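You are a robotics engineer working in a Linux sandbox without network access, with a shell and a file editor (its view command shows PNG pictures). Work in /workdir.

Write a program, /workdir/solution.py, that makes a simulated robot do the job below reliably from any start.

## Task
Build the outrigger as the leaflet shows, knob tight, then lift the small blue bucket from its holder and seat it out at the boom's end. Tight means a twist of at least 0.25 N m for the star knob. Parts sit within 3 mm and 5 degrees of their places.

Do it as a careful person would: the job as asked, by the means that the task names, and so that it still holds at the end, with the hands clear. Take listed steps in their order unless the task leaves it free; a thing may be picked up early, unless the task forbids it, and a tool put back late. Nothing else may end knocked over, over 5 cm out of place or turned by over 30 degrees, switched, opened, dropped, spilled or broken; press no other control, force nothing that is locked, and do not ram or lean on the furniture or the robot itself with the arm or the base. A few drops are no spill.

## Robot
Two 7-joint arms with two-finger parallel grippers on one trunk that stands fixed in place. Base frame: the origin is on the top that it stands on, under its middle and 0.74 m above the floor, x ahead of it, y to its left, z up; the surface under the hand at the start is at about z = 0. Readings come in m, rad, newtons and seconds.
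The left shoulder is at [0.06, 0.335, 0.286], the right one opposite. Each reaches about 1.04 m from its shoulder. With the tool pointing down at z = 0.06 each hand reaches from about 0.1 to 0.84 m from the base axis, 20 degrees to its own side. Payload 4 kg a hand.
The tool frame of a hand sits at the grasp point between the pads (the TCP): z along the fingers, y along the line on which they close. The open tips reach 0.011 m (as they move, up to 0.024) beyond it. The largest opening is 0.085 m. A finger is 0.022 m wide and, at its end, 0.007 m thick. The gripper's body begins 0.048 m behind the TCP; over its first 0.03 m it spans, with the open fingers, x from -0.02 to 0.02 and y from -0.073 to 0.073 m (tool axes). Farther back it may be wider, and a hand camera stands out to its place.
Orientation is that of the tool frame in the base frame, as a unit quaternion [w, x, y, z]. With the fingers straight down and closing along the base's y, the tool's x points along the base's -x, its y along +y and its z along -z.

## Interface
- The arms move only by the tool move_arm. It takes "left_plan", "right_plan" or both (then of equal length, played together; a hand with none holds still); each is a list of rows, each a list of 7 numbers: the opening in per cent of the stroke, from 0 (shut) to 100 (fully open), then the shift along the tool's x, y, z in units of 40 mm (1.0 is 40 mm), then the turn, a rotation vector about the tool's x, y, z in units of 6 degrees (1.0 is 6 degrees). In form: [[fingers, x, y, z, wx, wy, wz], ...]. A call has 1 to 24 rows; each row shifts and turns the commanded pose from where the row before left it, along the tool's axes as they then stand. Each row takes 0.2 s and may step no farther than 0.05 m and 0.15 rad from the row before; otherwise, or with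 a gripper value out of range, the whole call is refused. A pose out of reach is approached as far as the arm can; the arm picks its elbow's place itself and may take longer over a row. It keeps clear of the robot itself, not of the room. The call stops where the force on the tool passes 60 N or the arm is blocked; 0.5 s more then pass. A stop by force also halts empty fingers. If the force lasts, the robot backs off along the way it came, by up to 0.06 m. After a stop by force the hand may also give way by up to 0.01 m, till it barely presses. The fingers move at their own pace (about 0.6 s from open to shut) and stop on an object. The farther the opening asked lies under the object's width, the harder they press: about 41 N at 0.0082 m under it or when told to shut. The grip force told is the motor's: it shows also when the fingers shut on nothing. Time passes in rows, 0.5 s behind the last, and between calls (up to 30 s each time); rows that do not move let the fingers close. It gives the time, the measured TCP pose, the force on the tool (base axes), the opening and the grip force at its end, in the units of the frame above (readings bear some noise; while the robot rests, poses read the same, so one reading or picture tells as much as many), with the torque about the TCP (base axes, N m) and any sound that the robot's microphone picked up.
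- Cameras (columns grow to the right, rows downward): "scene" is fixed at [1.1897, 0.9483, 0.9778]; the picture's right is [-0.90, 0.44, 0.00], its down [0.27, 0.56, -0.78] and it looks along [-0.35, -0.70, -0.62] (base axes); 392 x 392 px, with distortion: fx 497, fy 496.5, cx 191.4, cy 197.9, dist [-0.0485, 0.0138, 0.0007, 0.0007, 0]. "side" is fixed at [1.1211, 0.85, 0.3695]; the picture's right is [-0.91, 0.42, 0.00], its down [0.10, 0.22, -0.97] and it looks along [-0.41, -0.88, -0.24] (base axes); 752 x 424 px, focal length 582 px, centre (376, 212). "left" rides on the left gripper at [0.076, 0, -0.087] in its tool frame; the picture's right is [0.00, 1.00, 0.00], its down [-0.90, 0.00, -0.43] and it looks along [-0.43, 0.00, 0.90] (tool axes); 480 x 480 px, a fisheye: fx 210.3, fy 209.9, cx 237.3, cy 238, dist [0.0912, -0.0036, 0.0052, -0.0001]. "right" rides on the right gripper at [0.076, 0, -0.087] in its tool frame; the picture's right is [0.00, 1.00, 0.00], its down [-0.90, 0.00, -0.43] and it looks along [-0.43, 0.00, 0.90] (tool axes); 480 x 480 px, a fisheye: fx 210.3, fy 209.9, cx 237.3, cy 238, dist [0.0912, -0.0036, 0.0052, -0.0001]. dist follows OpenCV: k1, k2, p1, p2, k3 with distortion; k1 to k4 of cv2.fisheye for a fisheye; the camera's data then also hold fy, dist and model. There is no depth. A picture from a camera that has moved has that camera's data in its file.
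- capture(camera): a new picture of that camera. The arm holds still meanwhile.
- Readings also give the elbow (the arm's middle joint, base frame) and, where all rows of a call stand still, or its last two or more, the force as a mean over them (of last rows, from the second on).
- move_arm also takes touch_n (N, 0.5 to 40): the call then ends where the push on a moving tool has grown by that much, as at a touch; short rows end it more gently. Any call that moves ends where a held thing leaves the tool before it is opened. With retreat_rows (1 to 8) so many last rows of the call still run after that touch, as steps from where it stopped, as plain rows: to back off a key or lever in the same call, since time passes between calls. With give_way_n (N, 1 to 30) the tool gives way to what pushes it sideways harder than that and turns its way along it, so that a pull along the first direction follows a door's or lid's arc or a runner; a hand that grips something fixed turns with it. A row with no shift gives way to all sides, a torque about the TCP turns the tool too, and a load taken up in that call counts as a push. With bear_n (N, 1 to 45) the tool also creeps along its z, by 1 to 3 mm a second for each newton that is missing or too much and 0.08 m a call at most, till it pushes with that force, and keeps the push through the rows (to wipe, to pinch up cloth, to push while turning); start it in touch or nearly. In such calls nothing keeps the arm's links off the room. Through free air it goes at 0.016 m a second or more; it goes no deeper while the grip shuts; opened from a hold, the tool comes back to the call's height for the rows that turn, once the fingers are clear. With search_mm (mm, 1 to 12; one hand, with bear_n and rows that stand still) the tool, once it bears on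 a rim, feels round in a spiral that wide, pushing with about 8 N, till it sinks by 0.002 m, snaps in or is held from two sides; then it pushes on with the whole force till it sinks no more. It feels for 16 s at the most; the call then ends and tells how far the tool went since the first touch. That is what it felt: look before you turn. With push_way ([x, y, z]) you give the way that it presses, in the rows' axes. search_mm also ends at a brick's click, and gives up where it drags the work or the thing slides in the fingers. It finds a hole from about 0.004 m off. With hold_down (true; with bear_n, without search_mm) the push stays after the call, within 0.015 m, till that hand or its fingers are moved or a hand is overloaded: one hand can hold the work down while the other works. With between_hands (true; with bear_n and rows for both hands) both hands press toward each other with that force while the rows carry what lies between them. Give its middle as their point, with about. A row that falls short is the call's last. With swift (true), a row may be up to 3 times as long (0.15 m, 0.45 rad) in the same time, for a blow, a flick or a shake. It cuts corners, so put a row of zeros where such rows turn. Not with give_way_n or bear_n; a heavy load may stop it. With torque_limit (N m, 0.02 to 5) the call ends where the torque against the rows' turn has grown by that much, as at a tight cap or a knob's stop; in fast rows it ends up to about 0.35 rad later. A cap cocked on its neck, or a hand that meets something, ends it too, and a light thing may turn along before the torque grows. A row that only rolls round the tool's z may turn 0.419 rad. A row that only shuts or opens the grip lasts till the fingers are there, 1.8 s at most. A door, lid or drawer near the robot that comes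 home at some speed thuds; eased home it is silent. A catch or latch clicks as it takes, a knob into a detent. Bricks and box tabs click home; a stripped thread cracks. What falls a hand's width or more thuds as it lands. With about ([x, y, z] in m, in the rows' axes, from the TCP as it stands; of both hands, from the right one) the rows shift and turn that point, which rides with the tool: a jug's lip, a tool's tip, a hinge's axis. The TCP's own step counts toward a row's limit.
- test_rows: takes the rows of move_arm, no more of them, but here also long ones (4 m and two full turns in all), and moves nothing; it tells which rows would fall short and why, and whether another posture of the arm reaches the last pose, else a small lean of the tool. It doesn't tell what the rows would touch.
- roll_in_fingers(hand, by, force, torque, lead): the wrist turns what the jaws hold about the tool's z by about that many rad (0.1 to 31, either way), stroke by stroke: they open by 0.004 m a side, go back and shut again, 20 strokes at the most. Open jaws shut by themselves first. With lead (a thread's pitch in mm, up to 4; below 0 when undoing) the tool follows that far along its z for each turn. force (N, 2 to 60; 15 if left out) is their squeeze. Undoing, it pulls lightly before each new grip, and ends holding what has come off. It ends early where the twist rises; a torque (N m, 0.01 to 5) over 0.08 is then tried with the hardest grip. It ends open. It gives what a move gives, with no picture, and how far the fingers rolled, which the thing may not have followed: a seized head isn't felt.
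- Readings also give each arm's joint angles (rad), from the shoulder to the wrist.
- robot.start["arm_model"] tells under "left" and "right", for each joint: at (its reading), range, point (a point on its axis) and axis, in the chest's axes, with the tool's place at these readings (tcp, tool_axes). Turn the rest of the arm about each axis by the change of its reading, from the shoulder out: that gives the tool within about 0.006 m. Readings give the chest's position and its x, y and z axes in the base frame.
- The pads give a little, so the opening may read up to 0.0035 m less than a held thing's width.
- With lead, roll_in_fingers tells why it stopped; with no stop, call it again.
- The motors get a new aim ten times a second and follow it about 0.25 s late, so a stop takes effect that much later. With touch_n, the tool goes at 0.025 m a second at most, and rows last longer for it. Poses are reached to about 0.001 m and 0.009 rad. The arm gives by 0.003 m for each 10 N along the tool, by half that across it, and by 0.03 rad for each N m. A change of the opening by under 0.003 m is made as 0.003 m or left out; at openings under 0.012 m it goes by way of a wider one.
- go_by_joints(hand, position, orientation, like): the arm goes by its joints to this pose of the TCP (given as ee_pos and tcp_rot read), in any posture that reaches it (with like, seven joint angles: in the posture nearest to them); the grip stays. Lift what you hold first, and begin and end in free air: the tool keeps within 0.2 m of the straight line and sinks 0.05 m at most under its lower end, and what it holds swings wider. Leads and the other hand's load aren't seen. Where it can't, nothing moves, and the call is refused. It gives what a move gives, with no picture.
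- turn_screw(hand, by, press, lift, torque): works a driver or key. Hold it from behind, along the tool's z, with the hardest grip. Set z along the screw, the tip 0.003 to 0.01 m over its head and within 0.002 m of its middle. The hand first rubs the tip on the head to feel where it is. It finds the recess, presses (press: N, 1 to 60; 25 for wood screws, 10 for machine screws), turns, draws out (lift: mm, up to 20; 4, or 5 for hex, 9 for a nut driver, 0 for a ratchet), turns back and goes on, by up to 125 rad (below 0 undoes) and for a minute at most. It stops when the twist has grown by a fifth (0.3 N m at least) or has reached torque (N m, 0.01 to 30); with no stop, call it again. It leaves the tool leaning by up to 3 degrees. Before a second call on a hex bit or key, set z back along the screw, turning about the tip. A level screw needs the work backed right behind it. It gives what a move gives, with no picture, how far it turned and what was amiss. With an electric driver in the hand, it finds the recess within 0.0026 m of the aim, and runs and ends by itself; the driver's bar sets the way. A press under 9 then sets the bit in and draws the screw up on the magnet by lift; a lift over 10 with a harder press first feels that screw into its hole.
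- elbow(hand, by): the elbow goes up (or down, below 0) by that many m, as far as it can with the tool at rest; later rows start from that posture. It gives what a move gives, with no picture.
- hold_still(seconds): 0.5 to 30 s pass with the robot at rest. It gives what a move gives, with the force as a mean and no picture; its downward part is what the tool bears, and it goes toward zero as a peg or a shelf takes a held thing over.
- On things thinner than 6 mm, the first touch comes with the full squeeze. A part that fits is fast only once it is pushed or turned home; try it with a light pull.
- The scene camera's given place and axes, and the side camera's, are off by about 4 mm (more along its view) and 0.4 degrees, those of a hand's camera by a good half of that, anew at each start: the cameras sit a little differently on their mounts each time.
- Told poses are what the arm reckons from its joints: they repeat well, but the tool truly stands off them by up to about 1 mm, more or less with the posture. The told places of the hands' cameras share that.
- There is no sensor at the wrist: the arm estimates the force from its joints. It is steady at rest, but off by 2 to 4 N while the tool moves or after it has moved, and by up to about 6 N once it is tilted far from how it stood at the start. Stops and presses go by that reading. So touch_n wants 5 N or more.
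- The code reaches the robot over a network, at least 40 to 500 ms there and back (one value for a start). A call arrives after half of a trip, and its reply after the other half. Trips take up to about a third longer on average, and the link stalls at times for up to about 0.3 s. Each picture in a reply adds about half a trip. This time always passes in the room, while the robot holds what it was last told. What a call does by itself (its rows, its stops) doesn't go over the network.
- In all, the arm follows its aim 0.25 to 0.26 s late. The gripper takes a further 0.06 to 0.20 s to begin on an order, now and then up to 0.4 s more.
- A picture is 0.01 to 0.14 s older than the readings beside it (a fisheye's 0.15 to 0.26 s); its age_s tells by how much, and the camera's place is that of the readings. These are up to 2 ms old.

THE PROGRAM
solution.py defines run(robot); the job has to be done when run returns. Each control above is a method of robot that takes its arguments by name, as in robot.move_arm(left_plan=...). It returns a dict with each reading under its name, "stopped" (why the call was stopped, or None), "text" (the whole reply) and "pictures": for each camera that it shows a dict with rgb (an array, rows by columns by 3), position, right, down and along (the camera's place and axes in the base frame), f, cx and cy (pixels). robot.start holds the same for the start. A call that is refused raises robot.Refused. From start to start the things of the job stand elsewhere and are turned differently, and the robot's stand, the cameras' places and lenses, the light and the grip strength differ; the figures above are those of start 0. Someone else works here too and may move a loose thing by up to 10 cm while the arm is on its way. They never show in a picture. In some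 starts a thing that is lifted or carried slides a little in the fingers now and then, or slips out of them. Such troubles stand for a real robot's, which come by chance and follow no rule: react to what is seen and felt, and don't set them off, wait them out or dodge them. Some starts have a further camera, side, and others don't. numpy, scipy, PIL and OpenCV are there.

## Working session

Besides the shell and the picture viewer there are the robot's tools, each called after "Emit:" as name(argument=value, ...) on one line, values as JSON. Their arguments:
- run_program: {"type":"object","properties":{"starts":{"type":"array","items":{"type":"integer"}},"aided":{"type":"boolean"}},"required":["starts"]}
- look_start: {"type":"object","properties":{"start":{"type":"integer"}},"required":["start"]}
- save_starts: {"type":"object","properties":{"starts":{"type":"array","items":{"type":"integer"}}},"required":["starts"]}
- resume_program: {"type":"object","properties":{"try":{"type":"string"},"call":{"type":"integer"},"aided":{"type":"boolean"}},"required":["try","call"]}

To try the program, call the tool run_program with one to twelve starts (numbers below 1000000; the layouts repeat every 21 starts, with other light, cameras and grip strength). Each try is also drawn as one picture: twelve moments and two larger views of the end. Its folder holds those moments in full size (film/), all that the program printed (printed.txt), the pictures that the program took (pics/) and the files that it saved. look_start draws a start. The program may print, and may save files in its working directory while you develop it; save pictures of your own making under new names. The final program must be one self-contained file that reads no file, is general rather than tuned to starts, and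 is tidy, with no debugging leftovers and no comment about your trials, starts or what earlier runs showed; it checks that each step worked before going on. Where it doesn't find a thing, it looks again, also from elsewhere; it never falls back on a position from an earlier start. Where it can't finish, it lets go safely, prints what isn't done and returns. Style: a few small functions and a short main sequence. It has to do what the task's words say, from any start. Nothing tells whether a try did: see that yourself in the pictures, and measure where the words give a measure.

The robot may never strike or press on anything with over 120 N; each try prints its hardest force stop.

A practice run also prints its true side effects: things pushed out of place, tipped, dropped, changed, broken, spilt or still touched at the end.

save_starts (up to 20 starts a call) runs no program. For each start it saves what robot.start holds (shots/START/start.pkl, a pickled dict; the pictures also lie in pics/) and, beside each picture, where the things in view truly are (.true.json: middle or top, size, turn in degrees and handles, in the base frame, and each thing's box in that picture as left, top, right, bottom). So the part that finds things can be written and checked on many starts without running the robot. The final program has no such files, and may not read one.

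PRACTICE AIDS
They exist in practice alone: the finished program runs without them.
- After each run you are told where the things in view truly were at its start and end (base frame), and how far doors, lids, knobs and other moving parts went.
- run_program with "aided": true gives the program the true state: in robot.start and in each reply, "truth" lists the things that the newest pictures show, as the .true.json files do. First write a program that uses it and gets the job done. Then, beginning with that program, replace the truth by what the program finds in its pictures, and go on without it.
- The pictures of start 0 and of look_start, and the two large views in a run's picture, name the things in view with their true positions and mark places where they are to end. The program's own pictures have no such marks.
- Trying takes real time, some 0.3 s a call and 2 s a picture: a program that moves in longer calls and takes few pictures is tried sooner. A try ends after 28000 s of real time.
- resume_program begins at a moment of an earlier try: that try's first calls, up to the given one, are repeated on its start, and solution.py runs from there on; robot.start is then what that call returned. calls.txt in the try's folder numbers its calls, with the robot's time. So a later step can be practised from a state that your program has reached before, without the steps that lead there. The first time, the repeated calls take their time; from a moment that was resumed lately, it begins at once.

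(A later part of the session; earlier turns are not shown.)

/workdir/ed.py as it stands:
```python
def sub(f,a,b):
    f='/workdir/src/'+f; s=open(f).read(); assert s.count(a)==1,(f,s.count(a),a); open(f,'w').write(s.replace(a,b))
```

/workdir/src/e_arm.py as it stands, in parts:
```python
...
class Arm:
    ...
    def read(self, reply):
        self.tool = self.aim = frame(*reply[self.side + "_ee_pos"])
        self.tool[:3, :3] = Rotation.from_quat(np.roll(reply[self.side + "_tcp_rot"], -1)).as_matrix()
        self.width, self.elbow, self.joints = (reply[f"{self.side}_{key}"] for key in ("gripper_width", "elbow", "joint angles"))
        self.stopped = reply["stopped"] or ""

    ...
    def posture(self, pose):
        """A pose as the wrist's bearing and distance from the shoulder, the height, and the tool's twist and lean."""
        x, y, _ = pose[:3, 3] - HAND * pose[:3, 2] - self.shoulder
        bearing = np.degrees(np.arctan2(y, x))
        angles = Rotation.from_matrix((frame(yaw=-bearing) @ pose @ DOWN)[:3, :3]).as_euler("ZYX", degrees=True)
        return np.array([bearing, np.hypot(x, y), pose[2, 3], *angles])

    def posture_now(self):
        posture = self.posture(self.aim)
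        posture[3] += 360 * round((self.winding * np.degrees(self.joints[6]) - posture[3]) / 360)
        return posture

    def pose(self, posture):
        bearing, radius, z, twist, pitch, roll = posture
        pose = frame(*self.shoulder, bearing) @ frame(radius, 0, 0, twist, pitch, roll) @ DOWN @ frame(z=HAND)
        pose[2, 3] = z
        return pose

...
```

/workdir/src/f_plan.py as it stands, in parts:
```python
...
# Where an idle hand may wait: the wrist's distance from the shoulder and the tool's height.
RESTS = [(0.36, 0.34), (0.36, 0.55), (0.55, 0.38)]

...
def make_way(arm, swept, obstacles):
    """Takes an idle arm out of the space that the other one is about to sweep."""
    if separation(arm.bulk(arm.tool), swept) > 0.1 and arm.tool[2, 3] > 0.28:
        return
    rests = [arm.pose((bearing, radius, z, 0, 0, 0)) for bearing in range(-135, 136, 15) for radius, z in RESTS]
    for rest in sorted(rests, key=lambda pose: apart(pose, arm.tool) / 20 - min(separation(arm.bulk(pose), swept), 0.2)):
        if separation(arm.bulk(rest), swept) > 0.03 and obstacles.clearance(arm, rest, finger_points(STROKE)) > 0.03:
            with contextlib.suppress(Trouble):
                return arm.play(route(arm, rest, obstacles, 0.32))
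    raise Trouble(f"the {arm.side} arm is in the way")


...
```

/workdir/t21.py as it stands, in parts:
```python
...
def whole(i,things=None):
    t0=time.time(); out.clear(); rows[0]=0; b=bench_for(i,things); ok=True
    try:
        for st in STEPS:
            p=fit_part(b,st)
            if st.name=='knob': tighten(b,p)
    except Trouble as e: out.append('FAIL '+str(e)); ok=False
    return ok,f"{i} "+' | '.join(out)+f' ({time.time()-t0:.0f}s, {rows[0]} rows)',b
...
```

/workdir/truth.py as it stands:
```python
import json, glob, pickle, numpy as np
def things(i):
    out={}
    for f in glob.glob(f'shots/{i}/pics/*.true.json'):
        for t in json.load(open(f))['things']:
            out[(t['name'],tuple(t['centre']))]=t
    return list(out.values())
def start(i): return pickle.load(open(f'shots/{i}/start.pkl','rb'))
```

```bash
cd /workdir && cat src/h_job.py
```

```text
# ---------------------------------------------------------------- handling parts

# Each part in the leaflet's order: what it goes on, its seat there, and how far above that it enters.
Step = collections.namedtuple("Step", "name base seat entry")
STEPS = [Step("riser", "plate", frame(z=0.012), 0.067), Step("boom", "plate", frame(0.07, 0, 0.044), 0.035),
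         Step("knob", "plate", frame(-0.045, 0, 0.0633), 0.016), Step("cross", "boom", frame(0.135, 0, 0.012), 0.013),
         *[Step("sleeve", "cross", frame(*pin), 0.034) for pin in PINS], Step("bucket", "cross", frame(z=0.014), 0.058)]


class Held:
    """A part's outline in the frame of the tool that holds it."""

    def __init__(self, shape, held):
        self.shape, self.held = shape, held

    def outline(self, eye):
        lines, tint = self.shape.outline(apply(inv(self.held), eye))
        return apply(self.held, lines.reshape(-1, 3)).reshape(-1, 2, 3), tint


def still_held(arm):
    return abs(arm.width + 0.001 - WIDTHS[arm.load.name]) < 0.004


def measure_hold(arm):
    """Sees how the load lies in the fingers, where it may have slid; gives the picture with the load masked."""
    if not still_held(arm):
        raise Trouble(f"the {arm.load.name} is not in the fingers")
    view, small = arm.look(), arm.load.name in ("sleeve", "knob")
    spread = (0.002, 0.0002, 0.003, 0.003, 0.02, 0.003) if small else (0.002, 0.0005, 0.002, 0.03, 0.04, 0.01)
    outline = Held(arm.load.shape, arm.held)
    tool, share = fit([view], outline, arm.tool, spread)
    if share < 0.7:
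        slides = itertools.product((-0.006, 0, 0.006), (0, 0.006, 0.012), (-10, -5, 0, 5, 10))
        guesses = [arm.tool @ frame(x, 0, z, pitch=pitch) for x, z, pitch in slides]
        tool, share = max((tool, share + 0.1), best_fit([view], outline, guesses, spread), key=lambda found: found[1])
    arm.held = inv(arm.tool) @ tool @ arm.held
    arm.load.pose = arm.tool @ arm.held
    return view.behind(arm.load.hulls())


def reach_down(arm, pose):
    """Lowers the open fingers round a part."""
    arm.slide(raised(pose, 0.025))
    arm.slide(pose, touch_n=10)
    if apart(arm.tool, pose) > 0.003:
        raise Trouble("the fingers met something on their way down")


def pick_up(bench, plan):
    """Looks at a part from close by, grips it and lifts it."""
    arm, thing = plan.arm, plan.thing
    arm.opening = 100 * open_width(thing.name) / STROKE
    bench.travel(arm, arm.above(plan.pick, 0.05))
    before = thing.pose
    if thing.refit([arm.look()]) < 0.45 or apart(before, thing.pose) > 0.012:
        raise Trouble(f"the {thing.name} is not where it was")
    reach_down(arm, thing.pose @ inv(before) @ plan.pick)
    arm.grip(0)
    arm.load, arm.held, arm.origin = thing, plan.held, arm.tool @ plan.held
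    if not still_held(arm):
        raise Trouble(f"the fingers missed the {thing.name}")
    arm.slide(raised(arm.aim, lift_for(thing)))


def height_over(arm, seat):
    return (arm.tool @ arm.held)[2, 3] - seat[2, 3]


def lower_onto(arm, seat, entry):
    """Lowers the load, feeling round for the hole where it lands too high; tells whether it can be let go.

    A sleeve that is on its pin slides home by itself; to press or pull on it would lever the cross off."""
    home = max(entry - 0.008, 0.003) if arm.load.name == "sleeve" else 0.003
    arm.slide(raised(seat, entry + 0.006) @ inv(arm.held), touch_n=12)
    for searches in range(3, -1, -1):
        if height_over(arm, seat) > 0.001:
            arm.slide(raised(arm.aim, -height_over(arm, seat) - 0.001), touch_n=8)
        if height_over(arm, seat) < home or not still_held(arm):
            return True
        if searches:
            arm.play([arm.aim], bear_n=8, search_mm=4, push_way=(-arm.tool[2, :3]).tolist())
    return False


def let_go(arm):
    """Opens the fingers and draws them up and clear."""
    thing, arm.load = arm.load, None
    arm.grip(100 * open_width(thing.name) / STROKE)
    arm.slide(raised(arm.aim, 0.025))
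    arm.slide(arm.above(arm.aim, 0.03))


def sits_on(views, thing, seat):
    """Whether pictures show a part on its seat; the part's pose is set to what they show."""
    thing.pose = seat
    return thing.refit(views, guesses=GUESSES["knob"] if thing.name == "knob" else turns(1)) > 0.6 and apart(thing.pose, seat) < 0.004


def carry(bench, plan, entry, base=None):
    """Takes a part to the planned place, which goes with its base, and sees it resting there."""
    arm, thing, planned = plan.arm, plan.thing, plan.place @ plan.held
    pick_up(bench, plan)
    measure_hold(arm)
    bench.travel(arm, arm.above(planned @ inv(arm.held), entry + 0.025))
    for _ in range(3):
        view, seat, seen = measure_hold(arm), planned, copy.copy(base)
        if base and seen.refit([view], (0.001, 0.001, *FLAT[2:5], 0.005)) > 0.45:
            seat = seen.pose @ inv(base.pose) @ planned
        if lower_onto(arm, seat, entry):
            let_go(arm)
            if sits_on([arm.look()], thing, seat):
                return
            break
        arm.slide(raised(arm.aim, entry + 0.02 - height_over(arm, seat)))
    raise Trouble(f"the {thing.name} did not go onto its seat")


def set_aside(bench, thing, goal):
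    """Stands a part on a free spot of the table, as near to a goal as may be."""
    earlier = itertools.takewhile(lambda step: step.name != thing.name, STEPS)
    plan = plan_move(bench.arms, thing, bench.free_spots(thing, goal, footprints(bench, earlier)), 0.01, bench.obstacles(thing))
    if plan:
        carry(bench, plan, 0.01)
    return bool(plan)


# ---------------------------------------------------------------- the job

def seat_of(bench, step):
    """Where a part belongs, by its base as that was seen or as it is to stand."""
    bases = bench.named(step.base, seated=True)
    return (bases[0].pose if bases else seat_of(bench, next(other for other in STEPS if other.name == step.base))) @ step.seat


def footprints(bench, steps):
    """The parts of these steps on their seats, drawn out down to the table."""
    def drawn_out(step):
        solids = SHAPES[step.name].solids + (0, 0, -0.1, 0, 0, 0.1, 0)
        return Thing(step.name, seat_of(bench, step), Shape(solids))
    return [drawn_out(step) for step in steps]


def plan_step(bench, step):
    """The best plan to bring one of the loose parts of a step to its seat, or None."""
    seat, count = seat_of(bench, step), SYMMETRY[step.name]
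    seats = [(seat @ turn, 0) for turn in turns(count)]
    if step.name == "bucket":
        seat[:3, :3] = bench.plate.pose[:3, :3]
        seats = [(seat @ turn, 3 * (k > 0)) for k, turn in enumerate(turns(8))]
    plans = [plan_move(bench.arms, thing, seats, step.entry, bench.obstacles(thing)) for thing in bench.named(step.name, False)]
    return min(filter(None, plans), key=lambda plan: plan.cost, default=None)


def fit_part(bench, step):
    """Clears a part's seat, then brings the part there, by way of the table if no one grasp will do."""
    for _ in range(8):
        parts, seat = bench.named(step.name, seated=False), seat_of(bench, step)
        if not parts:
            raise Trouble(f"no {step.name} was found")
        loose = [thing for thing in bench.things if thing.name in list(WIDTHS)[:-1] and not thing.seated and thing not in parts]
        room = Obstacles(footprints(bench, [step]))
        blockers = [thing for thing in loose if room.distances(np.vstack(thing.hulls())).min() < 0.02]
        plan = not blockers and plan_step(bench, step)
        if plan:
            carry(bench, plan, step.entry, bench.named(step.base)[0])
            plan.thing.seated = True
            return plan.thing
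        neighbours = sorted(loose + parts[1:], key=lambda thing: apart(thing.pose, parts[0].pose))
        if not any(set_aside(bench, thing, seat if thing in parts else thing.pose) for thing in blockers or parts + neighbours[:2]):
            break
    raise Trouble(f"there is no way to bring the {step.name} to its seat")


def twist_up(arm, by, torque):
    """Rolls the knob on in the fingers; tells whether its twist rose to the torque."""
    arm.read(arm.robot.roll_in_fingers(hand=arm.side, by=by, force=15, torque=torque, lead=1.25))
    return "rose to the torque" in arm.stopped and arm.width > 0.03


def tighten(bench, knob):
    """Turns the knob down its stud till it bears, then gives it a last, harder turn."""
    poses = [knob.pose @ turn @ grasp_at(frame(z=0.003), WIDTHS["knob"]) for turn in turns(24)]
    for arm, pose in sorted(itertools.product(bench.arms, poses), key=lambda option: option[0].strain(option[1]))[:3]:
        with contextlib.suppress(Trouble):
            arm.opening = 100 * open_width("knob") / STROKE
            bench.travel(arm, arm.above(pose, 0.05))
            reach_down(arm, pose)
            tight = any(twist_up(arm, by, 0.3) and (twist_up(arm, 1, 0.5) or twist_up(arm, 1, 0.35)) for by in (15, 15, 15, 8))
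            arm.slide(raised(arm.aim, 0.06))
            if tight:
                knob.pose = raised(knob.pose, -0.0073)
                return
        free_hands(bench)
    raise Trouble("the knob did not come tight")


def free_hands(bench):
    """Sets a part that is still held back where it came from, and raises the open hands."""
    for arm in bench.arms:
        if arm.load and still_held(arm):
            with contextlib.suppress(Trouble):
                bench.travel(arm, arm.above(arm.origin @ inv(arm.held), lift_for(arm.load)))
                arm.slide(raised(arm.origin, 0.02) @ inv(arm.held), touch_n=8)
            with contextlib.suppress(Trouble):
                arm.slide(raised(arm.aim, -apply(arm.tool @ arm.held, arm.load.shape.skin)[:, 2].min() - 0.005), touch_n=8)
        with contextlib.suppress(Trouble):
            if arm.load:
                let_go(arm)
            if arm.tool[2, 3] < 0.2:
                arm.slide(arm.above(arm.aim, 0.2 - arm.tool[2, 3]))


def do_step(bench, step):
    """Fits a part; after a mishap it frees the hands, looks at the seat and over the table, and tries again."""
    for attempts in range(5, -1, -1):
        try:
            return fit_part(bench, step)
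        except Trouble as trouble:
            if not attempts:
                raise
            print(f"Looking again: {trouble}.")
        free_hands(bench)
        part = Thing(step.name, seat_of(bench, step))
        part.seated = sits_on(bench.look_at(part.pose), part, part.pose)
        bench.things += [part] * int(part.seated)
        bench.survey()
        if part.seated:
            return part


def run(robot):
    bench, to_do = Bench(robot), list(STEPS)
    try:
        bench.find_plate()
        bench.survey()
        while to_do:
            part = do_step(bench, to_do[0])
            if part.name == "knob":
                tighten(bench, part)
            to_do.pop(0)
        print("The outrigger is built, the knob is tight and the bucket is seated.")
    except (Trouble, robot.Refused) as trouble:
        print(f"Stopped: {trouble}. Not done: {', '.join(step.name for step in to_do)}.")
    free_hands(bench)
```

```bash
cd /workdir && cat wrap.py dev.py t21.py all21.sh brief.sh ed.py; cat solution.py
```

```text
# development wrapper: logs calls and fits
import dev, os, time, pickle, traceback, numpy as np
from dev import *
N=[0]; B=[None]; T0=time.time()
def log(*a):
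    with open('log.txt','a') as f: print(*a,file=f)
def rel(T):
    b=B[0]
    return P(inv(b.plate.pose)@T).round(1) if b is not None and hasattr(b,'plate') else P(T).round(1)
class Spy:
    def __init__(s,r): s.r=r; s.start=r.start; s.Refused=r.Refused; s.last=r.start
    def __getattr__(s,k):
        f=getattr(s.r,k)
        def g(**kw):
            N[0]+=1; rep=f(**kw); s.last=rep if 't' in rep else s.last
            side=kw.get('hand') or kw.get('camera') or ('left' if 'left_plan' in kw else 'right')
            short={a:(len(v) if a.endswith('plan') else np.round(v,2).tolist() if isinstance(v,(list,float)) else v) for a,v in kw.items()}
            if side in('left','right') and side+'_ee_pos' in rep and k!='capture':
                log(f"  #{N[0]} t{rep['t']:.0f} {k} {short} p{np.array(rep[side+'_ee_pos'])*1000} F{np.array(rep[side+'_force'])} w{rep[side+'_gripper_width']*1000:.1f}"+(f" q{np.array(rep[side+'_joint angles']).round(1)}" if k in('go_by_joints','elbow') or rep['stopped'] and 'touch_n' not in kw and 'bear_n' not in kw else ''),(rep['stopped'] or '').replace('the force on the tool changed by as much as was asked','TOUCH').split('; the commanded')[0],[l for l in rep['text'].split('\n') if not l.startswith(('left_','right_','chest','t:','stopped','left joints','right joints'))] or '')
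            if 'truth' in rep and rep['truth']: s.truth=rep['truth']
            return rep
        return g
def trace(owner,name,fmt):
    f=getattr(owner,name)
    def g(*a,**k):
        t=time.time()
        try: r=f(*a,**k)
        except Trouble as e:
            log(f'{name} TROUBLE {e}'); raise
        try: s=fmt(r,*a,**k)
        except Exception as e: s='fmt '+repr(e)
        if s: log(name,s,f'[{time.time()-t:.1f}s]')
        return r
    setattr(owner,name,g)
_init=Bench.__init__
def init(s,r): B[0]=s; _init(s,r)
Bench.__init__=init
K=[0]; QUIET=[False]; SPY=[None]
TN={'riser':('riser block',.016),'boom':('boom',.0125),'cross':('carrier cross',.024),'bucket':('small bucket',.068),'sleeve':('guide sleeve',.029),'knob':('star knob',.009)}
def terr(thing,axes=None):
    tr=getattr(SPY[0],'truth',None)
    if not tr or thing.name not in TN: return ''
    n,h=TN[thing.name]; c=apply(thing.pose,np.array([0,0,h])); ts=[np.array(t['centre']) for t in tr if t['name']==n]
    if not ts: return ''
    e=c-min(ts,key=lambda t:length(t-c))
    return f' ERR {((e if axes is None else e@axes[:3,:3])*1000).round(1)}'

_refit=Thing.refit
def refit(s,views,*a,**k):
    before=s.pose; share=_refit(s,views,*a,**k)
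    if len(views)==1:
        K[0]+=1; log(f'refit[{K[0]}] {s.name} share {share:.2f} moved {mm(difference(before,s.pose)).round(1)} at {rel(s.pose)}'+terr(s,B[0].plate.pose if hasattr(B[0],'plate') else None))
        cv2.imwrite(f'fit{K[0]:02d}_{s.name}.jpg',draw(views[0],[(s.shape,s.pose)],2))
        pickle.dump((views[0].picture,views[0].pose,views[0].clear>0,s.name,before,s.pose),open(f'fit{K[0]:02d}.pkl','wb'))
    return share
Thing.refit=refit
_mh=dev.measure_hold
def mh(arm,*a,**k):
    before=arm.held; v=_mh(arm,*a,**k); K[0]+=1
    log(f'hold[{K[0]}] {arm.load.name} moved {mm(difference(before,arm.held)).round(1)} w {arm.width*1000:.1f}'+terr(arm.load,B[0].plate.pose))
    cv2.imwrite(f'fit{K[0]:02d}_hold_{arm.load.name}.jpg',draw(v,[(arm.load.shape,arm.load.pose)],2))
    pickle.dump((v.picture,v.pose,arm.tool,arm.width,arm.load.name,before,arm.held),open(f'hold{K[0]:02d}.pkl','wb'))
    return v
dev.measure_hold=mh
trace(Bench,'find_plate',lambda r,b:str(P(b.plate.pose)))
trace(Bench,'survey',lambda r,b,*a:f'{len(b.views)} views; plate {P(b.plate.pose)}; '+'; '.join(f'{t.name}{"*"*t.seated} {rel(t.pose)[[0,1,2,5]].round().astype(int).tolist()}{"L"*int(t.lies())}' for t in b.things))
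_so=Bench.sort_out; SN=[0]
def so(b,views):
    SN[0]+=1; pickle.dump((b.plate.pose,[(t.name,t.pose,t.seated) for t in b.things],[(v.picture,v.pose,v.clear>0) for v in views]),open(f'survey{SN[0]:02d}.pkl','wb'))
    return _so(b,views)
Bench.sort_out=so
def planfmt(p,*a,**k):
    return 'none' if not p else f'{p.thing.name} {p.arm.side} cost {p.cost:.1f} pick {p.arm.posture(p.pick)} place {p.arm.posture(p.place)}'
trace(dev,'plan_step',planfmt)
trace(dev,'set_aside',lambda r,b,t,*a:f'{t.name} {r}')
trace(dev,'fit_part',lambda r,b,s:f'=== {s.name} DONE {rel(r.pose)}')
trace(dev,'tighten',lambda r,*a:'=== DONE')
def go(robot,fn=None):
    spy=SPY[0]=Spy(robot)
    try: (fn or dev.run)(spy)
    except Exception: log(traceback.format_exc()); print(traceback.format_exc()[-600:])
    log(f'END calls {N[0]} t {spy.last["t"]:.0f} wall {time.time()-T0:.0f}')
import pickle, sys, time, glob, os, collections
for f in sorted(glob.glob('/workdir/src/[a-z]_*.py')): exec(compile(open(f).read(), f, 'exec'))
np.set_printoptions(precision=2,suppress=True,linewidth=200)
sys.path.insert(0,'/workdir')
from mont import mont
def draw(view, items, scale=3, crop=None, gamma=0.8):
    im=(255*(view.picture['rgb'][...,::-1]/255.)**gamma).astype(np.uint8)
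    im=im.copy(); edge=cv2.morphologyEx((view.clear>0).astype(np.uint8),cv2.MORPH_GRADIENT,np.ones((2,2)))>0
    im[edge]=(im[edge]*0.5+[100,0,100]).astype(np.uint8)
    im=cv2.resize(im,None,fx=scale,fy=scale,interpolation=cv2.INTER_CUBIC)
    for shape,pose in items:
        if isinstance(shape,str): shape=SHAPES[shape]
        pts=shape.outline(apply(inv(pose),view.pose[:3,3]))[0].mean(1) if shape.edges else shape.skin
        for p in view.pixels(apply(pose,pts)):
            cv2.circle(im,tuple(np.round(((p+.5)*scale-.5)*8).clip(-1e5,1e5).astype(int).tolist()),8 if scale>1 else 2,(0,255,0),-1,cv2.LINE_AA,3)
    if crop: im=im[crop[1]*scale:crop[3]*scale,crop[0]*scale:crop[2]*scale]
    return im
def mm(d): return np.r_[d[:3]*1000,np.degrees(d[3:])]
def P(T): return mm(difference(np.eye(4),T))
def load(f):
    d=pickle.load(open(f,'rb')); v=View(d['pic'],d['tool']@d['mount']).behind([apply(d['tool'],p) for p in gripper_pieces(d['width'])]); v.d=d; return v
# the whole program's motions on true layouts, with no robot and no pictures
from sv import *
import dev
class R:
    class Refused(Exception): pass
out=[]; rows=[0]
def fplay(s,poses,**how):
    for p in poses:
        if not s.reaches(p) and length(s.links(p)[2]-s.shoulder)>0.733: out.append('UNREACH')
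    tw=s.posture_now()[3]
    for p in poses: t=s.posture(p)[3]; tw=t+360*round((tw-t)/360)
    rows[0]+=len(poses)+5
    s.tool=s.aim=poses[-1]; s.stopped=''; s.joints=[s.winding*np.radians(s.posture(s.tool)[0]),.4,0,0,0,0,s.winding*np.radians(tw)]; s.elbow=s.links(s.tool)[1]
    s.width=s.opening*STROKE/100
    if s.opening==0: s.width=WIDTHS[CUR[0].name]
    if s.load: s.load.pose=s.tool@s.held
CUR=[None]
_route=dev.route
def route(arm,*a,**k):
    t=time.time(); p=_route(arm,*a,**k)
    if arm.load and len(a)>3 and a[3] is not None:
        d=min(length((q@arm.held)[:2,3]-a[3]) for q in p)
        if d<.115: out.append(f'OVER{d:.3f}')
    if time.time()-t>1.5: out.append(f'slow{time.time()-t:.0f}')
    return p
dev.route=route
Arm.play=fplay; Arm.mirrored=lambda s:False; Arm.raise_elbow=lambda s:None
class V:
    def behind(s,h): return s
Arm.look=lambda s,p=None:V(); Thing.refit=lambda s,*a,**k:1.0
dev.measure_hold=lambda a:V(); dev.twist_up=lambda *a:True; dev.camera_mount=lambda p:CAMERA_MOUNT
dev.evidence=lambda v,p,c:np.ones(len(p))
_carry=dev.carry
def carry(bench,plan,entry,base=None):
    a=plan.arm; tilt=np.degrees(np.arccos(min(1,-plan.pick[2,2]))); CUR[0]=plan.thing
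    out.append(f"{plan.thing.name[:4]}{'' if base else '>TABLE'}:{a.side[0]} c{plan.cost:.1f}"+(f" t{tilt:.0f}" if tilt>9 else '')+(f" r{abs(np.degrees(np.arcsin(plan.pick[2,1]))):.0f}" if abs(plan.pick[2,1])>.01 and plan.thing.name!='bucket' else ''))
    _carry(bench,plan,entry,base)
dev.carry=carry
def bench_for(i,things=None):
    r=R(); r.start=start(i); b=Bench(r); b.plate=Thing('plate',PL[i%21]); b.plate.seated=True
    b.fixtures.append(Thing("limit", b.plate.pose, Shape([block(-0.6, 0, 0.3, 3, 0, 1.2)])))
    b.things=[b.plate]
    n=sum(len(b.look_over(apply(b.plate.pose,np.array(s)))) for s in STATIONS[0])
    if n<5: out.append(f'views {n}')
    b.things=[b.plate]+(things or true_things(i))
    if not b.named('holder'): b.things.append(Thing('holder',raised(b.named('bucket')[0].pose,-.014)))
    return b
def whole(i,things=None):
    t0=time.time(); out.clear(); rows[0]=0; b=bench_for(i,things); ok=True
    try:
        for st in STEPS:
            p=fit_part(b,st)
            if st.name=='knob': tighten(b,p)
    except Trouble as e: out.append('FAIL '+str(e)); ok=False
    return ok,f"{i} "+' | '.join(out)+f' ({time.time()-t0:.0f}s, {rows[0]} rows)',b
if __name__=='__main__':
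    for i in map(int,sys.argv[1:]): print(whole(i)[1],flush=True)
(python3 t21.py 0 1 2 3 4 5 6 7 8 9 10 > v/o1.txt 2>&1 &  python3 t21.py 11 12 13 14 15 16 17 18 19 20 > v/o2.txt 2>&1; wait); cat v/o1.txt v/o2.txt
#!/bin/bash
# brief.sh RUN : one block per start
for d in $(ls -d runs/$1_start* | sort -V); do echo "== $d: $(grep -c search_mm $d/log.txt) searches; $(grep -c go_by_joints $d/log.txt) flips; $(tail -1 $d/log.txt)"; grep -E "TROUBLE|Error" $d/log.txt | cut -c1-160; done
def sub(f,a,b):
    f='/workdir/src/'+f; s=open(f).read(); assert s.count(a)==1,(f,s.count(a),a); open(f,'w').write(s.replace(a,b))
import sys; sys.path.insert(0,'/workdir')
import wrap
def run(robot): wrap.go(robot)
```

View /workdir/start0/pics/000_scene.png

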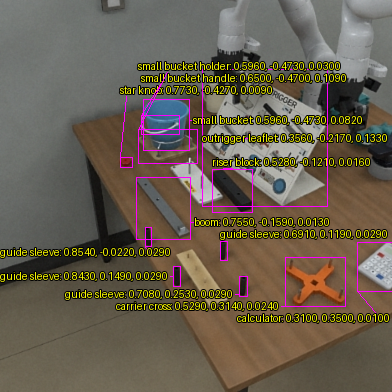

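```bash
cd /workdir && cat > t24.py <<'EOF'
import t21, dev, time, sys, traceback
from sv import *
_r=t21._route
def route(arm,*a,**k):
    t=time.time()
    try: return _r(arm,*a,**k)
    except Trouble:
        print('  FAIL route',[f.name for f in traceback.extract_stack()[-5:-1]],f'{time.time()-t:.1f}s', arm.side, arm.posture_now(), arm.posture(a[0])); raise
t21._route=route
for i in map(int,sys.argv[1:]): print(t21.whole(i)[1],flush=True)
EOF
(python3 t24.py 1 2 > v/o1.txt 2>&1 & python3 t24.py 4 9 > v/o2.txt 2>&1; wait); cat v/o1.txt v/o2.txt; cat sv.py
```

```text
  FAIL route ['travel', 'follow', 'make_way', 'route'] 8.0s right [79.16  0.53  0.32  0.    0.   -0.  ] [135.     0.36   0.34   0.     0.    -0.  ]
  FAIL route ['travel', 'follow', 'make_way', 'route'] 7.7s right [79.16  0.53  0.32  0.    0.   -0.  ] [135.     0.36   0.55   0.     0.    -0.  ]
  FAIL route ['travel', 'follow', 'make_way', 'route'] 6.8s right [79.16  0.53  0.32  0.    0.   -0.  ] [135.     0.55   0.38   0.     0.    -0.  ]
  FAIL route ['travel', 'follow', 'make_way', 'route'] 16.8s right [79.16  0.53  0.32  0.    0.   -0.  ] [ 0.    0.36  0.55  0.    0.   -0.  ]
  FAIL route ['travel', 'follow', 'make_way', 'route'] 21.2s left [-58.66   0.4    0.32   0.     0.    -0.  ] [-15.     0.36   0.55   0.     0.    -0.  ]
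  FAIL route ['travel', 'follow', 'make_way', 'route'] 36.0s left [-30.     0.36   0.34   0.     0.    -0.  ] [75.    0.36  0.55  0.    0.   -0.  ]
  FAIL route ['travel', 'follow', 'make_way', 'route'] 39.9s left [-30.     0.36   0.34   0.     0.    -0.  ] [90.    0.36  0.55  0.    0.   -0.  ]
1 slee>TABLE:r c0.1 | rise:r c0.1 | boom:l c0.2 | knob:r c0.7 t20 | cros:r c0.0 | slee:r c0.0 | slee:r c0.0 | slee:l c0.0 | slee:r c1.8 t30 | buck:r c0.3 (148s, 1725 rows)
  FAIL route ['travel', 'follow', 'make_way', 'route'] 7.0s right [79.02  0.53  0.32  0.    0.   -0.  ] [135.     0.36   0.34   0.     0.    -0.  ]
  FAIL route ['travel', 'follow', 'make_way', 'route'] 7.0s right [79.02  0.53  0.32  0.    0.   -0.  ] [135.     0.36   0.55   0.     0.    -0.  ]
  FAIL route ['travel', 'follow', 'make_way', 'route'] 7.1s right [79.02  0.53  0.32  0.    0.   -0.  ] [135.     0.55   0.38   0.     0.    -0.  ]
  FAIL route ['travel', 'follow', 'make_way', 'route'] 14.8s right [79.02  0.53  0.32  0.    0.   -0.  ] [ 0.    0.36  0.55  0.    0.   -0.  ]
2 rise:l c0.0 | slee>TABLE:l c0.0 | boom:l c0.2 | knob:l c4.2 t50 | cros:r c0.0 | slee:r c0.0 | slee:l c0.0 | slee:l c0.0 | slee:l c0.7 t15 | buck:r c0.2 (48s, 1638 rows)
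  FAIL route ['travel', 'follow', 'make_way', 'route'] 7.8s right [79.03  0.53  0.32 -0.    0.   -0.  ] [135.     0.36   0.34   0.     0.    -0.  ]
  FAIL route ['travel', 'follow', 'make_way', 'route'] 7.5s right [79.03  0.53  0.32 -0.    0.   -0.  ] [135.     0.36   0.55   0.     0.    -0.  ]
  FAIL route ['travel', 'follow', 'make_way', 'route'] 7.0s right [79.03  0.53  0.32 -0.    0.   -0.  ] [135.     0.55   0.38   0.     0.    -0.  ]
  FAIL route ['travel', 'follow', 'make_way', 'route'] 16.4s right [79.03  0.53  0.32 -0.    0.   -0.  ] [ 0.    0.36  0.55  0.    0.   -0.  ]
4 rise:l c0.0 | boom:r c1.0 t15 | knob:r c0.0 | cros:r c0.0 | slee:r c0.0 | slee:r c0.0 | slee:l c0.0 | slee:l c0.0 | buck:r c0.2 (48s, 1576 rows)
  FAIL route ['travel', 'follow', 'make_way', 'route'] 6.5s right [79.03  0.53  0.32  0.    0.   -0.  ] [135.     0.36   0.34   0.     0.    -0.  ]
  FAIL route ['travel', 'follow', 'make_way', 'route'] 6.6s right [79.03  0.53  0.32  0.    0.   -0.  ] [135.     0.36   0.55   0.     0.    -0.  ]
  FAIL route ['travel', 'follow', 'make_way', 'route'] 6.8s right [79.03  0.53  0.32  0.    0.   -0.  ] [135.     0.55   0.38   0.     0.    -0.  ]
  FAIL route ['travel', 'follow', 'make_way', 'route'] 14.3s right [79.03  0.53  0.32  0.    0.   -0.  ] [ 0.    0.36  0.55  0.    0.   -0.  ]
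  FAIL route ['travel', 'follow', 'make_way', 'route'] 21.8s left [-58.54   0.4    0.32   0.     0.    -0.  ] [-15.     0.36   0.55   0.     0.    -0.  ]
  FAIL route ['travel', 'follow', 'make_way', 'route'] 23.3s right [60.    0.36  0.34  0.    0.   -0.  ] [15.    0.36  0.55  0.    0.   -0.  ]
9 slee>TABLE:r c0.0 | rise:l c0.0 | slee>TABLE:l c0.0 | boom:l c0.2 | knob:r c0.4 t10 | cros:r c0.0 | slee:r c0.0 | slee:l c0.0 | slee:r c0.0 | slee:l c0.0 | buck:r c0.2 (92s, 1803 rows)
from dev import *
from truth import *
PL=pickle.load(open('/workdir/plates.pkl','rb'))
def survey(i,run='018'):
    first,S=pickle.load(open(f'/workdir/runs/{run}_start{i}/survey.pkl','rb'))
    def mk(p,T,c):
        v=View(p,T); v.clear=np.float32(c); return v
    return [mk(*x) for x in first],[mk(*x) for x in S]
NAME={'riser block':'riser','boom':'boom','carrier cross':'cross','small bucket':'bucket','guide sleeve':'sleeve','star knob':'knob','outrigger leaflet':'leaflet','peg strip':'strip','small bucket holder':'holder'}
def true_things(i):
    out=[]
    for t in things(i):
        if t['name'] in NAME:
            n=NAME[t['name']]; T=frame(*t['centre'][:2],t['foot_top_z'][0],t['yaw'])
            if n=='sleeve' and t['centre'][2]<.02: T=T@frame(yaw=90)@LYING
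            out.append(Thing(n,T))
    return out
```

```bash
cd /workdir && python3 - <<'EOF'
from ed import sub
sub('f_plan.py',"RESTS = [(0.36, 0.34), (0.36, 0.55), (0.55, 0.38)]","RESTS = [(0.36, 0.34), (0.42, 0.46), (0.55, 0.38)]")
sub('f_plan.py',"    rests = [arm.pose((bearing, radius, z, 0, 0, 0)) for bearing in range(-135, 136, 15) for radius, z in RESTS]\n",
"    bearings = np.sign(arm.shoulder[1]) * np.arange(-75, 136, 15)\n    rests = [arm.pose((bearing, radius, z, 0, 0, 0)) for bearing in bearings for radius, z in RESTS]\n")
EOF
(python3 t24.py 0 1 2 3 4 5 6 7 8 9 10 > v/o1.txt 2>&1 &  python3 t24.py 11 12 13 14 15 16 17 18 19 20 > v/o2.txt 2>&1; wait); cat v/o1.txt v/o2.txt
```

```text
0 rise:r c1.2 | boom:r c1.8 t15 | knob:r c0.3 t10 | cros:l c0.0 | slee:l c0.0 | slee:l c0.3 t10 | slee:l c1.1 t20 | slee:r c1.4 t30 | buck:r c0.3 (7s, 1331 rows)
1 slee>TABLE:r c0.1 | rise:r c0.1 | boom:l c0.2 | knob:r c0.7 t20 | cros:r c0.0 | slee:r c0.0 | slee:r c0.0 | slee:l c0.0 | slee:r c1.8 t30 | buck:r c0.3 (12s, 1740 rows)
2 rise:l c0.0 | slee>TABLE:l c0.0 | boom:l c0.2 | knob:l c4.2 t50 | cros:r c0.0 | slee:r c0.0 | slee:l c0.0 | slee:l c0.0 | slee:l c0.7 t15 | buck:r c0.2 (11s, 1639 rows)
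3 rise:r c0.1 | boom:r c6.3 t12 r7 | knob:r c0.6 t10 | slee>TABLE:l c0.0 | cros:l c0.0 | slee:l c0.0 | slee:l c0.0 | slee:l c0.3 t10 | slee:r c0.3 t10 | buck:r c0.3 (8s, 1474 rows)
4 rise:l c0.0 | boom:r c1.0 t15 | knob:r c0.0 | cros:r c0.0 | slee:r c0.0 | slee:r c0.0 | slee:l c0.0 | slee:l c0.0 | buck:r c0.2 (10s, 1576 rows)
5 rise:l c0.1 | boom:r c0.7 | knob:r c0.5 t15 | cros:l c0.0 | slee:r c0.0 | slee:r c0.0 | slee:r c0.0 | slee:l c1.5 t30 | buck:r c1.2 (8s, 1429 rows)
6 rise:r c0.4 t10 | boom:r c5.5 r9 | knob:r c0.7 t20 | slee>TABLE:l c0.0 | cros:l c0.0 | slee:l c0.0 | slee:l c0.0 | slee:l c0.3 t10 | slee:l c5.2 t37 r12 | buck:r c0.3 (11s, 1513 rows)
7 rise:r c0.1 | slee>TABLE:l c0.0 | boom:r c4.5 t16 r5 | knob:r c2.0 | slee>TABLE:l c0.0 | cros:l c0.0 | slee:l c0.0 | slee:r c0.0 | slee:l c0.3 t10 | slee:r c2.6 t10 | buck:r c0.3 (12s, 1641 rows)
8 slee>TABLE:r c0.2 | rise:r c0.1 | boom:r c0.4 | knob:r c0.0 | cros:r c0.0 | slee:r c0.0 | slee:r c0.0 | slee:r c0.4 t10 | slee:r c0.7 t10 | buck:r c0.3 (8s, 1432 rows)
9 slee>TABLE:r c0.0 | rise:l c0.0 | slee>TABLE:l c0.0 | boom:l c0.2 | knob:r c0.4 t10 | cros:r c0.0 | slee:r c0.0 | slee:l c0.0 | slee:r c0.0 | slee:l c0.0 | buck:r c0.2 (12s, 1803 rows)
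10 rise:l c1.1 | boom:r c1.2 t15 | knob:l c1.2 t20 | slow2 | slee>TABLE:r c0.7 | cros:r c0.2 | slee:r c0.0 | slee:r c0.0 | slee:r c0.1 | slee:l c0.3 t10 | buck:r c2.8 (12s, 1626 rows)
11 rise:l c0.0 | slee>TABLE:r c0.0 | boom:l c0.2 | knob:r c1.3 t20 | cros:r c0.0 | slee:r c0.0 | slee:r c0.0 | slee:r c0.0 | slee:r c0.3 t10 | buck:r c0.2 (11s, 1586 rows)
12 rise:l c0.0 | cros>TABLE:r c0.0 | boom:r c0.5 | knob:r c0.3 t10 | cros:r c0.0 | slee:r c0.0 | slee:r c0.0 | slee:r c0.0 | slee:l c1.0 t15 | buck:r c0.2 (11s, 1715 rows)
13 rise:r c1.3 | boom:r c6.9 t17 r9 | knob:r c0.0 | slee>TABLE:l c0.0 | cros:l c0.0 | slee:r c0.0 | slee:r c0.3 t10 | slee:l c0.0 | slee:r c0.6 t10 | buck:r c0.1 (9s, 1486 rows)
14 rise:l c0.0 | boom:l c1.5 t10 | knob:r c0.7 t20 | cros:r c0.0 | slee:r c0.0 | slee:l c0.0 | slee:r c0.3 | slee:r c0.3 t10 | buck:r c0.2 (10s, 1472 rows)
15 rise:l c0.2 | boom:r c0.8 | knob:l c0.0 | cros:r c0.9 t20 | slee:r c0.0 | slee:r c0.0 | slee:r c0.0 | slee:r c0.0 | buck:l c1.2 | slow9 (19s, 1471 rows)
16 slee>TABLE:r c0.0 | rise:l c0.0 | cros>TABLE:r c0.0 | slee>TABLE:r c0.0 | boom:l c0.2 | knob:l c0.7 t20 | cros:r c0.0 | slee:r c0.0 | slee:r c0.0 | slee:l c0.0 | slee:l c0.0 | buck:r c0.2 (15s, 2044 rows)
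17 rise:r c0.1 | cros>TABLE:l c0.0 | boom:r c4.5 t17 r7 | knob:r c0.3 t10 | cros:l c0.0 | slee:r c0.3 t10 | slee:r c0.3 t10 | slee:l c0.0 | slee:r c1.3 t30 | buck:r c0.4 (11s, 1508 rows)
18 slee>TABLE:r c0.1 | rise:r c0.2 | slee>TABLE:l c0.0 | boom:r c6.9 t17 r9 | knob:r c0.3 t10 | cros:l c0.0 | slee:r c0.1 | slee:l c0.3 t10 | slee:l c0.3 t10 | slee:l c0.7 t20 | buck:r c0.4 (9s, 1590 rows)
19 rise:l c0.0 | boom:l c0.2 | knob:r c0.3 t10 | cros:r c0.0 | slee:r c0.3 t10 | slee:l c0.5 t15 | slee:r c1.0 | slee:r c2.0 t30 | buck:r c0.3 (11s, 1560 rows)
20 rise:r c0.1 | boom:r c7.5 t13 r9 | knob:r c0.3 t10 | slee>TABLE:l c0.0 | cros:l c0.0 | slee:r c0.3 t10 | slee:l c0.3 t10 | slee:l c0.3 t10 | slee:r c0.7 | buck:r c0.4 (10s, 1492 rows)
```

```bash
cd /workdir && cp solution.py stub.py && cat > build.py <<'EOF'
import glob
parts=[open(f).read().strip('\n') for f in sorted(glob.glob('/workdir/src/[a-z]_*.py'))]
open('/workdir/solution.py','w').write('\n\n\n'.join(parts)+'\n')
EOF
python3 build.py && python3 -c "import solution" && wc solution.py
```

```text
 1125  7209 57726 solution.py
```

Emit:
run_program(starts=[6,2])

```text
start 6: the program ran to its end; ended at 668 s after 234 calls; force stops 0; side effects: none; picture: runs/027_start6/film.png
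truly, at the start (base frame, m): riser block middle [0.732, -0.142, 0.016], turned 71.0 degrees; boom middle [0.817, -0.232, 0.013], turned 91.0 degrees; carrier cross middle [0.601, 0.186, 0.024], turned 51.0 degrees; small bucket middle [0.677, -0.428, 0.082], turned 92.0 degrees; guide sleeve middle [0.676, -0.262, 0.008], turned 63.0 degrees; guide sleeve middle [0.548, -0.037, 0.029], turned -43.0 degrees; guide sleeve middle [0.762, 0.26, 0.039], turned -37.0 degrees; guide sleeve middle [0.727, 0.349, 0.029], turned 134.0 degrees; star knob middle [0.834, -0.527, 0.009], turned 153.0 degrees; outrigger leaflet middle [0.408, -0.222, 0.133], turned 89.0 degrees; small bucket handle middle [0.732, -0.426, 0.109], turned to -25.0 degrees (shut -25.0, open 205.0); calculator middle [0.31, 0.35, 0.01], turned 104.0 degrees; small bucket holder middle [0.677, -0.428, 0.03], turned 92.0 degrees; peg strip middle [0.771, 0.167, 0.013], turned 84.0 degrees
truly, at the end (base frame, m): riser block middle [0.605, -0.219, 0.028], turned 90.0 degrees; boom middle [0.606, -0.151, 0.056], turned 90.0 degrees; carrier cross middle [0.607, -0.016, 0.08], turned 89.0 degrees; small bucket middle [0.608, -0.014, 0.138], turned 68.0 degrees; guide sleeve middle [0.681, -0.017, 0.099], turned 153.0 degrees; guide sleeve middle [0.608, 0.058, 0.099], turned -12.0 degrees; guide sleeve middle [0.606, -0.09, 0.099], turned -89.0 degrees; guide sleeve middle [0.533, -0.015, 0.099], turned 94.0 degrees; star knob middle [0.605, -0.265, 0.065], turned 134.0 degrees; small bucket handle middle [0.658, -0.034, 0.165], turned to -25.0 degrees (shut -25.0, open 205.0); outrigger leaflet middle [0.408, -0.222, 0.133], turned 89.0 degrees; peg strip middle [0.771, 0.167, 0.013], turned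 84.0 degrees
truly, parts that move: small bucket handle turns from -25 (shut) to 205 (open) degrees: -25 at the start, -25 to -25 on the way, -25 at the end; light switch rocker turns from -7 (shut) to 7 (open) degrees: 7 at the start, 7 to 7 on the way, 7 at the end
Looking again: the held thing left the tool.
Looking again: the held thing left the tool.
The outrigger is built, the knob is tight and the bucket is seated.

start 2: the program ran to its end; ended at 1657 s after 665 calls; force stops 0; side effects: none; picture: runs/027_start2/film.png
truly, at the start (base frame, m): riser block middle [0.527, 0.1, 0.016], turned 137.0 degrees; boom middle [0.632, 0.121, 0.013], turned 134.0 degrees; carrier cross middle [0.173, 0.174, 0.024], turned 124.0 degrees; small bucket middle [0.734, -0.201, 0.082], turned 132.0 degrees; guide sleeve middle [0.307, 0.373, 0.039], turned -77.0 degrees; guide sleeve middle [0.467, 0.251, 0.029], turned -11.0 degrees; guide sleeve middle [0.424, 0.05, 0.029], turned -127.0 degrees; guide sleeve middle [0.27, 0.085, 0.029], turned -41.0 degrees; star knob middle [0.833, -0.105, 0.009], turned -83.0 degrees; outrigger leaflet middle [0.331, -0.302, 0.133], turned 120.0 degrees; peg strip middle [0.344, 0.336, 0.013], turned 125.0 degrees; small bucket handle middle [0.774, -0.165, 0.109], turned to -25.0 degrees (shut -25.0, open 205.0); small bucket holder middle [0.734, -0.201, 0.03], turned 132.0 degrees
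truly, at the end (base frame, m): riser block middle [0.513, -0.082, 0.028], turned 134.0 degrees; boom middle [0.463, -0.032, 0.056], turned 135.0 degrees; carrier cross middle [0.368, 0.064, 0.08], turned 45.0 degrees; small bucket middle [0.37, 0.065, 0.138], turned 133.0 degrees; guide sleeve middle [0.316, 0.012, 0.099], turned -142.0 degrees; guide sleeve middle [0.42, 0.116, 0.099], turned -35.0 degrees; guide sleeve middle [0.316, 0.117, 0.099], turned 135.0 degrees; guide sleeve middle [0.421, 0.011, 0.099], turned -56.0 degrees; star knob middle [0.544, -0.113, 0.065], turned -33.0 degrees; small bucket handle middle [0.409, 0.102, 0.165], turned to -25.0 degrees (shut -25.0, open 205.0); outrigger leaflet middle [0.331, -0.302, 0.133], turned 120.0 degrees; peg strip middle [0.344, 0.336, 0.013], turned 125.0 degrees
truly, parts that move: small bucket handle turns from -25 (shut) to 205 (open) degrees: -25 at the start, -25 to -25 on the way, -25 at the end
Looking again: there is no way to bring the knob to its seat.
Looking again: there is no way to bring the knob to its seat.
Looking again: there is no way to bring the knob to its seat.
The outrigger is built, the knob is tight and the bucket is seated.
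```

```bash
cd /workdir && cp solution.py old/solution_027.py && cat t23.py truth.py; ls runs/027_start2 runs/027_start2/pics | head -30; head -20 runs/027_start2/calls.txt | cut -c1-150; cat runs/027_start2/pics/001*.json | head -50
```

```text
from sv import *
import dev
class R: pass
def run_views(d,i,names):
    r=R(); r.start=start(i); arms={s:Arm(r,s) for s in('left','right')}; out=[]
    for f in names:
        j=json.load(open(f[:-4]+'.json')); j={k:(np.array(v) if isinstance(v,list) else v) for k,v in j.items()}; j['rgb']=cv2.imread(f)[...,::-1].copy()
        a=arms['left' if 'left' in f else 'right']
        if not hasattr(a,'told'): a.told=inv(a.tool)@View(r.start['pictures'][a.side]).pose
        T=View(j).pose; u,_,vt=np.linalg.svd(T[:3,:3]); T[:3,:3]=u@vt
        a.tool=T@inv(a.told); out.append(a.look(j))
    return r,out
def verbose_find(views,name,centre,span,known,count=1):
    for look in [look for look in LOOKS if look.endswith(name)]:
        for pose,score in likely_places(views,look,centre,span,4+2*count):
            t,share=recognise(views,look,pose,known)
            if score>.2: print(look,P(inv(B.plate.pose)@t.pose)[:3].round(),f'{score:.2f} {share:.2f} -> {score*share:.2f}')
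if __name__=='__main__':
    d='runs/026_start2'; fs=[f for f in sorted(glob.glob(d+'/pics/0[0-2]*.png')) if '000_' not in f][:5]
    r,V=run_views(d,2,fs); B=Bench(r); B.plate=Thing('plate',PL[2]); B.plate.seated=True; B.things=[B.plate]
    _f=dev.find
    def f(views,name,*a):
        if name=='sleeve': verbose_find(views,name,*a)
        return _f(views,name,*a)
    dev.find=f; B.sort_out(V); print([(t.name,P(inv(B.plate.pose)@t.pose)[:3].round().tolist()) for t in B.things])
import json, glob, pickle, numpy as np
def things(i):
    out={}
    for f in glob.glob(f'shots/{i}/pics/*.true.json'):
        for t in json.load(open(f))['things']:
            out[(t['name'],tuple(t['centre']))]=t
    return list(out.values())
def start(i): return pickle.load(open(f'shots/{i}/start.pkl','rb'))
runs/027_start2:
calls.txt
film
film.png
pics
printed.txt
solution.py

runs/027_start2/pics:
000_left.json
000_left.png
000_right.json
000_right.png
000_scene.json
000_scene.png
000_side.json
000_side.png
004_right.json
004_right.png
007_right.json
007_right.png
009_right.json
009_right.png
015_right.json
015_right.png
023_left.json
023_left.png
026_right.json
026_right.png
034_right.json
1 5.2 s move_arm
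2 8.9 s move_arm
3 9.0 s capture
4 12.1 s move_arm
5 12.2 s capture
6 15.3 s move_arm
7 15.4 s capture
8 20.1 s move_arm
9 24.9 s move_arm
10 27.6 s move_arm
11 27.7 s capture
12 31.3 s move_arm
13 34.2 s move_arm
14 38.4 s move_arm
15 43.1 s move_arm
16 47.9 s move_arm
17 47.9 s capture
18 57.3 s move_arm
19 57.4 s capture
20 61.9 s move_armcat: 'runs/027_start2/pics/001*.json': No such file or directory
```

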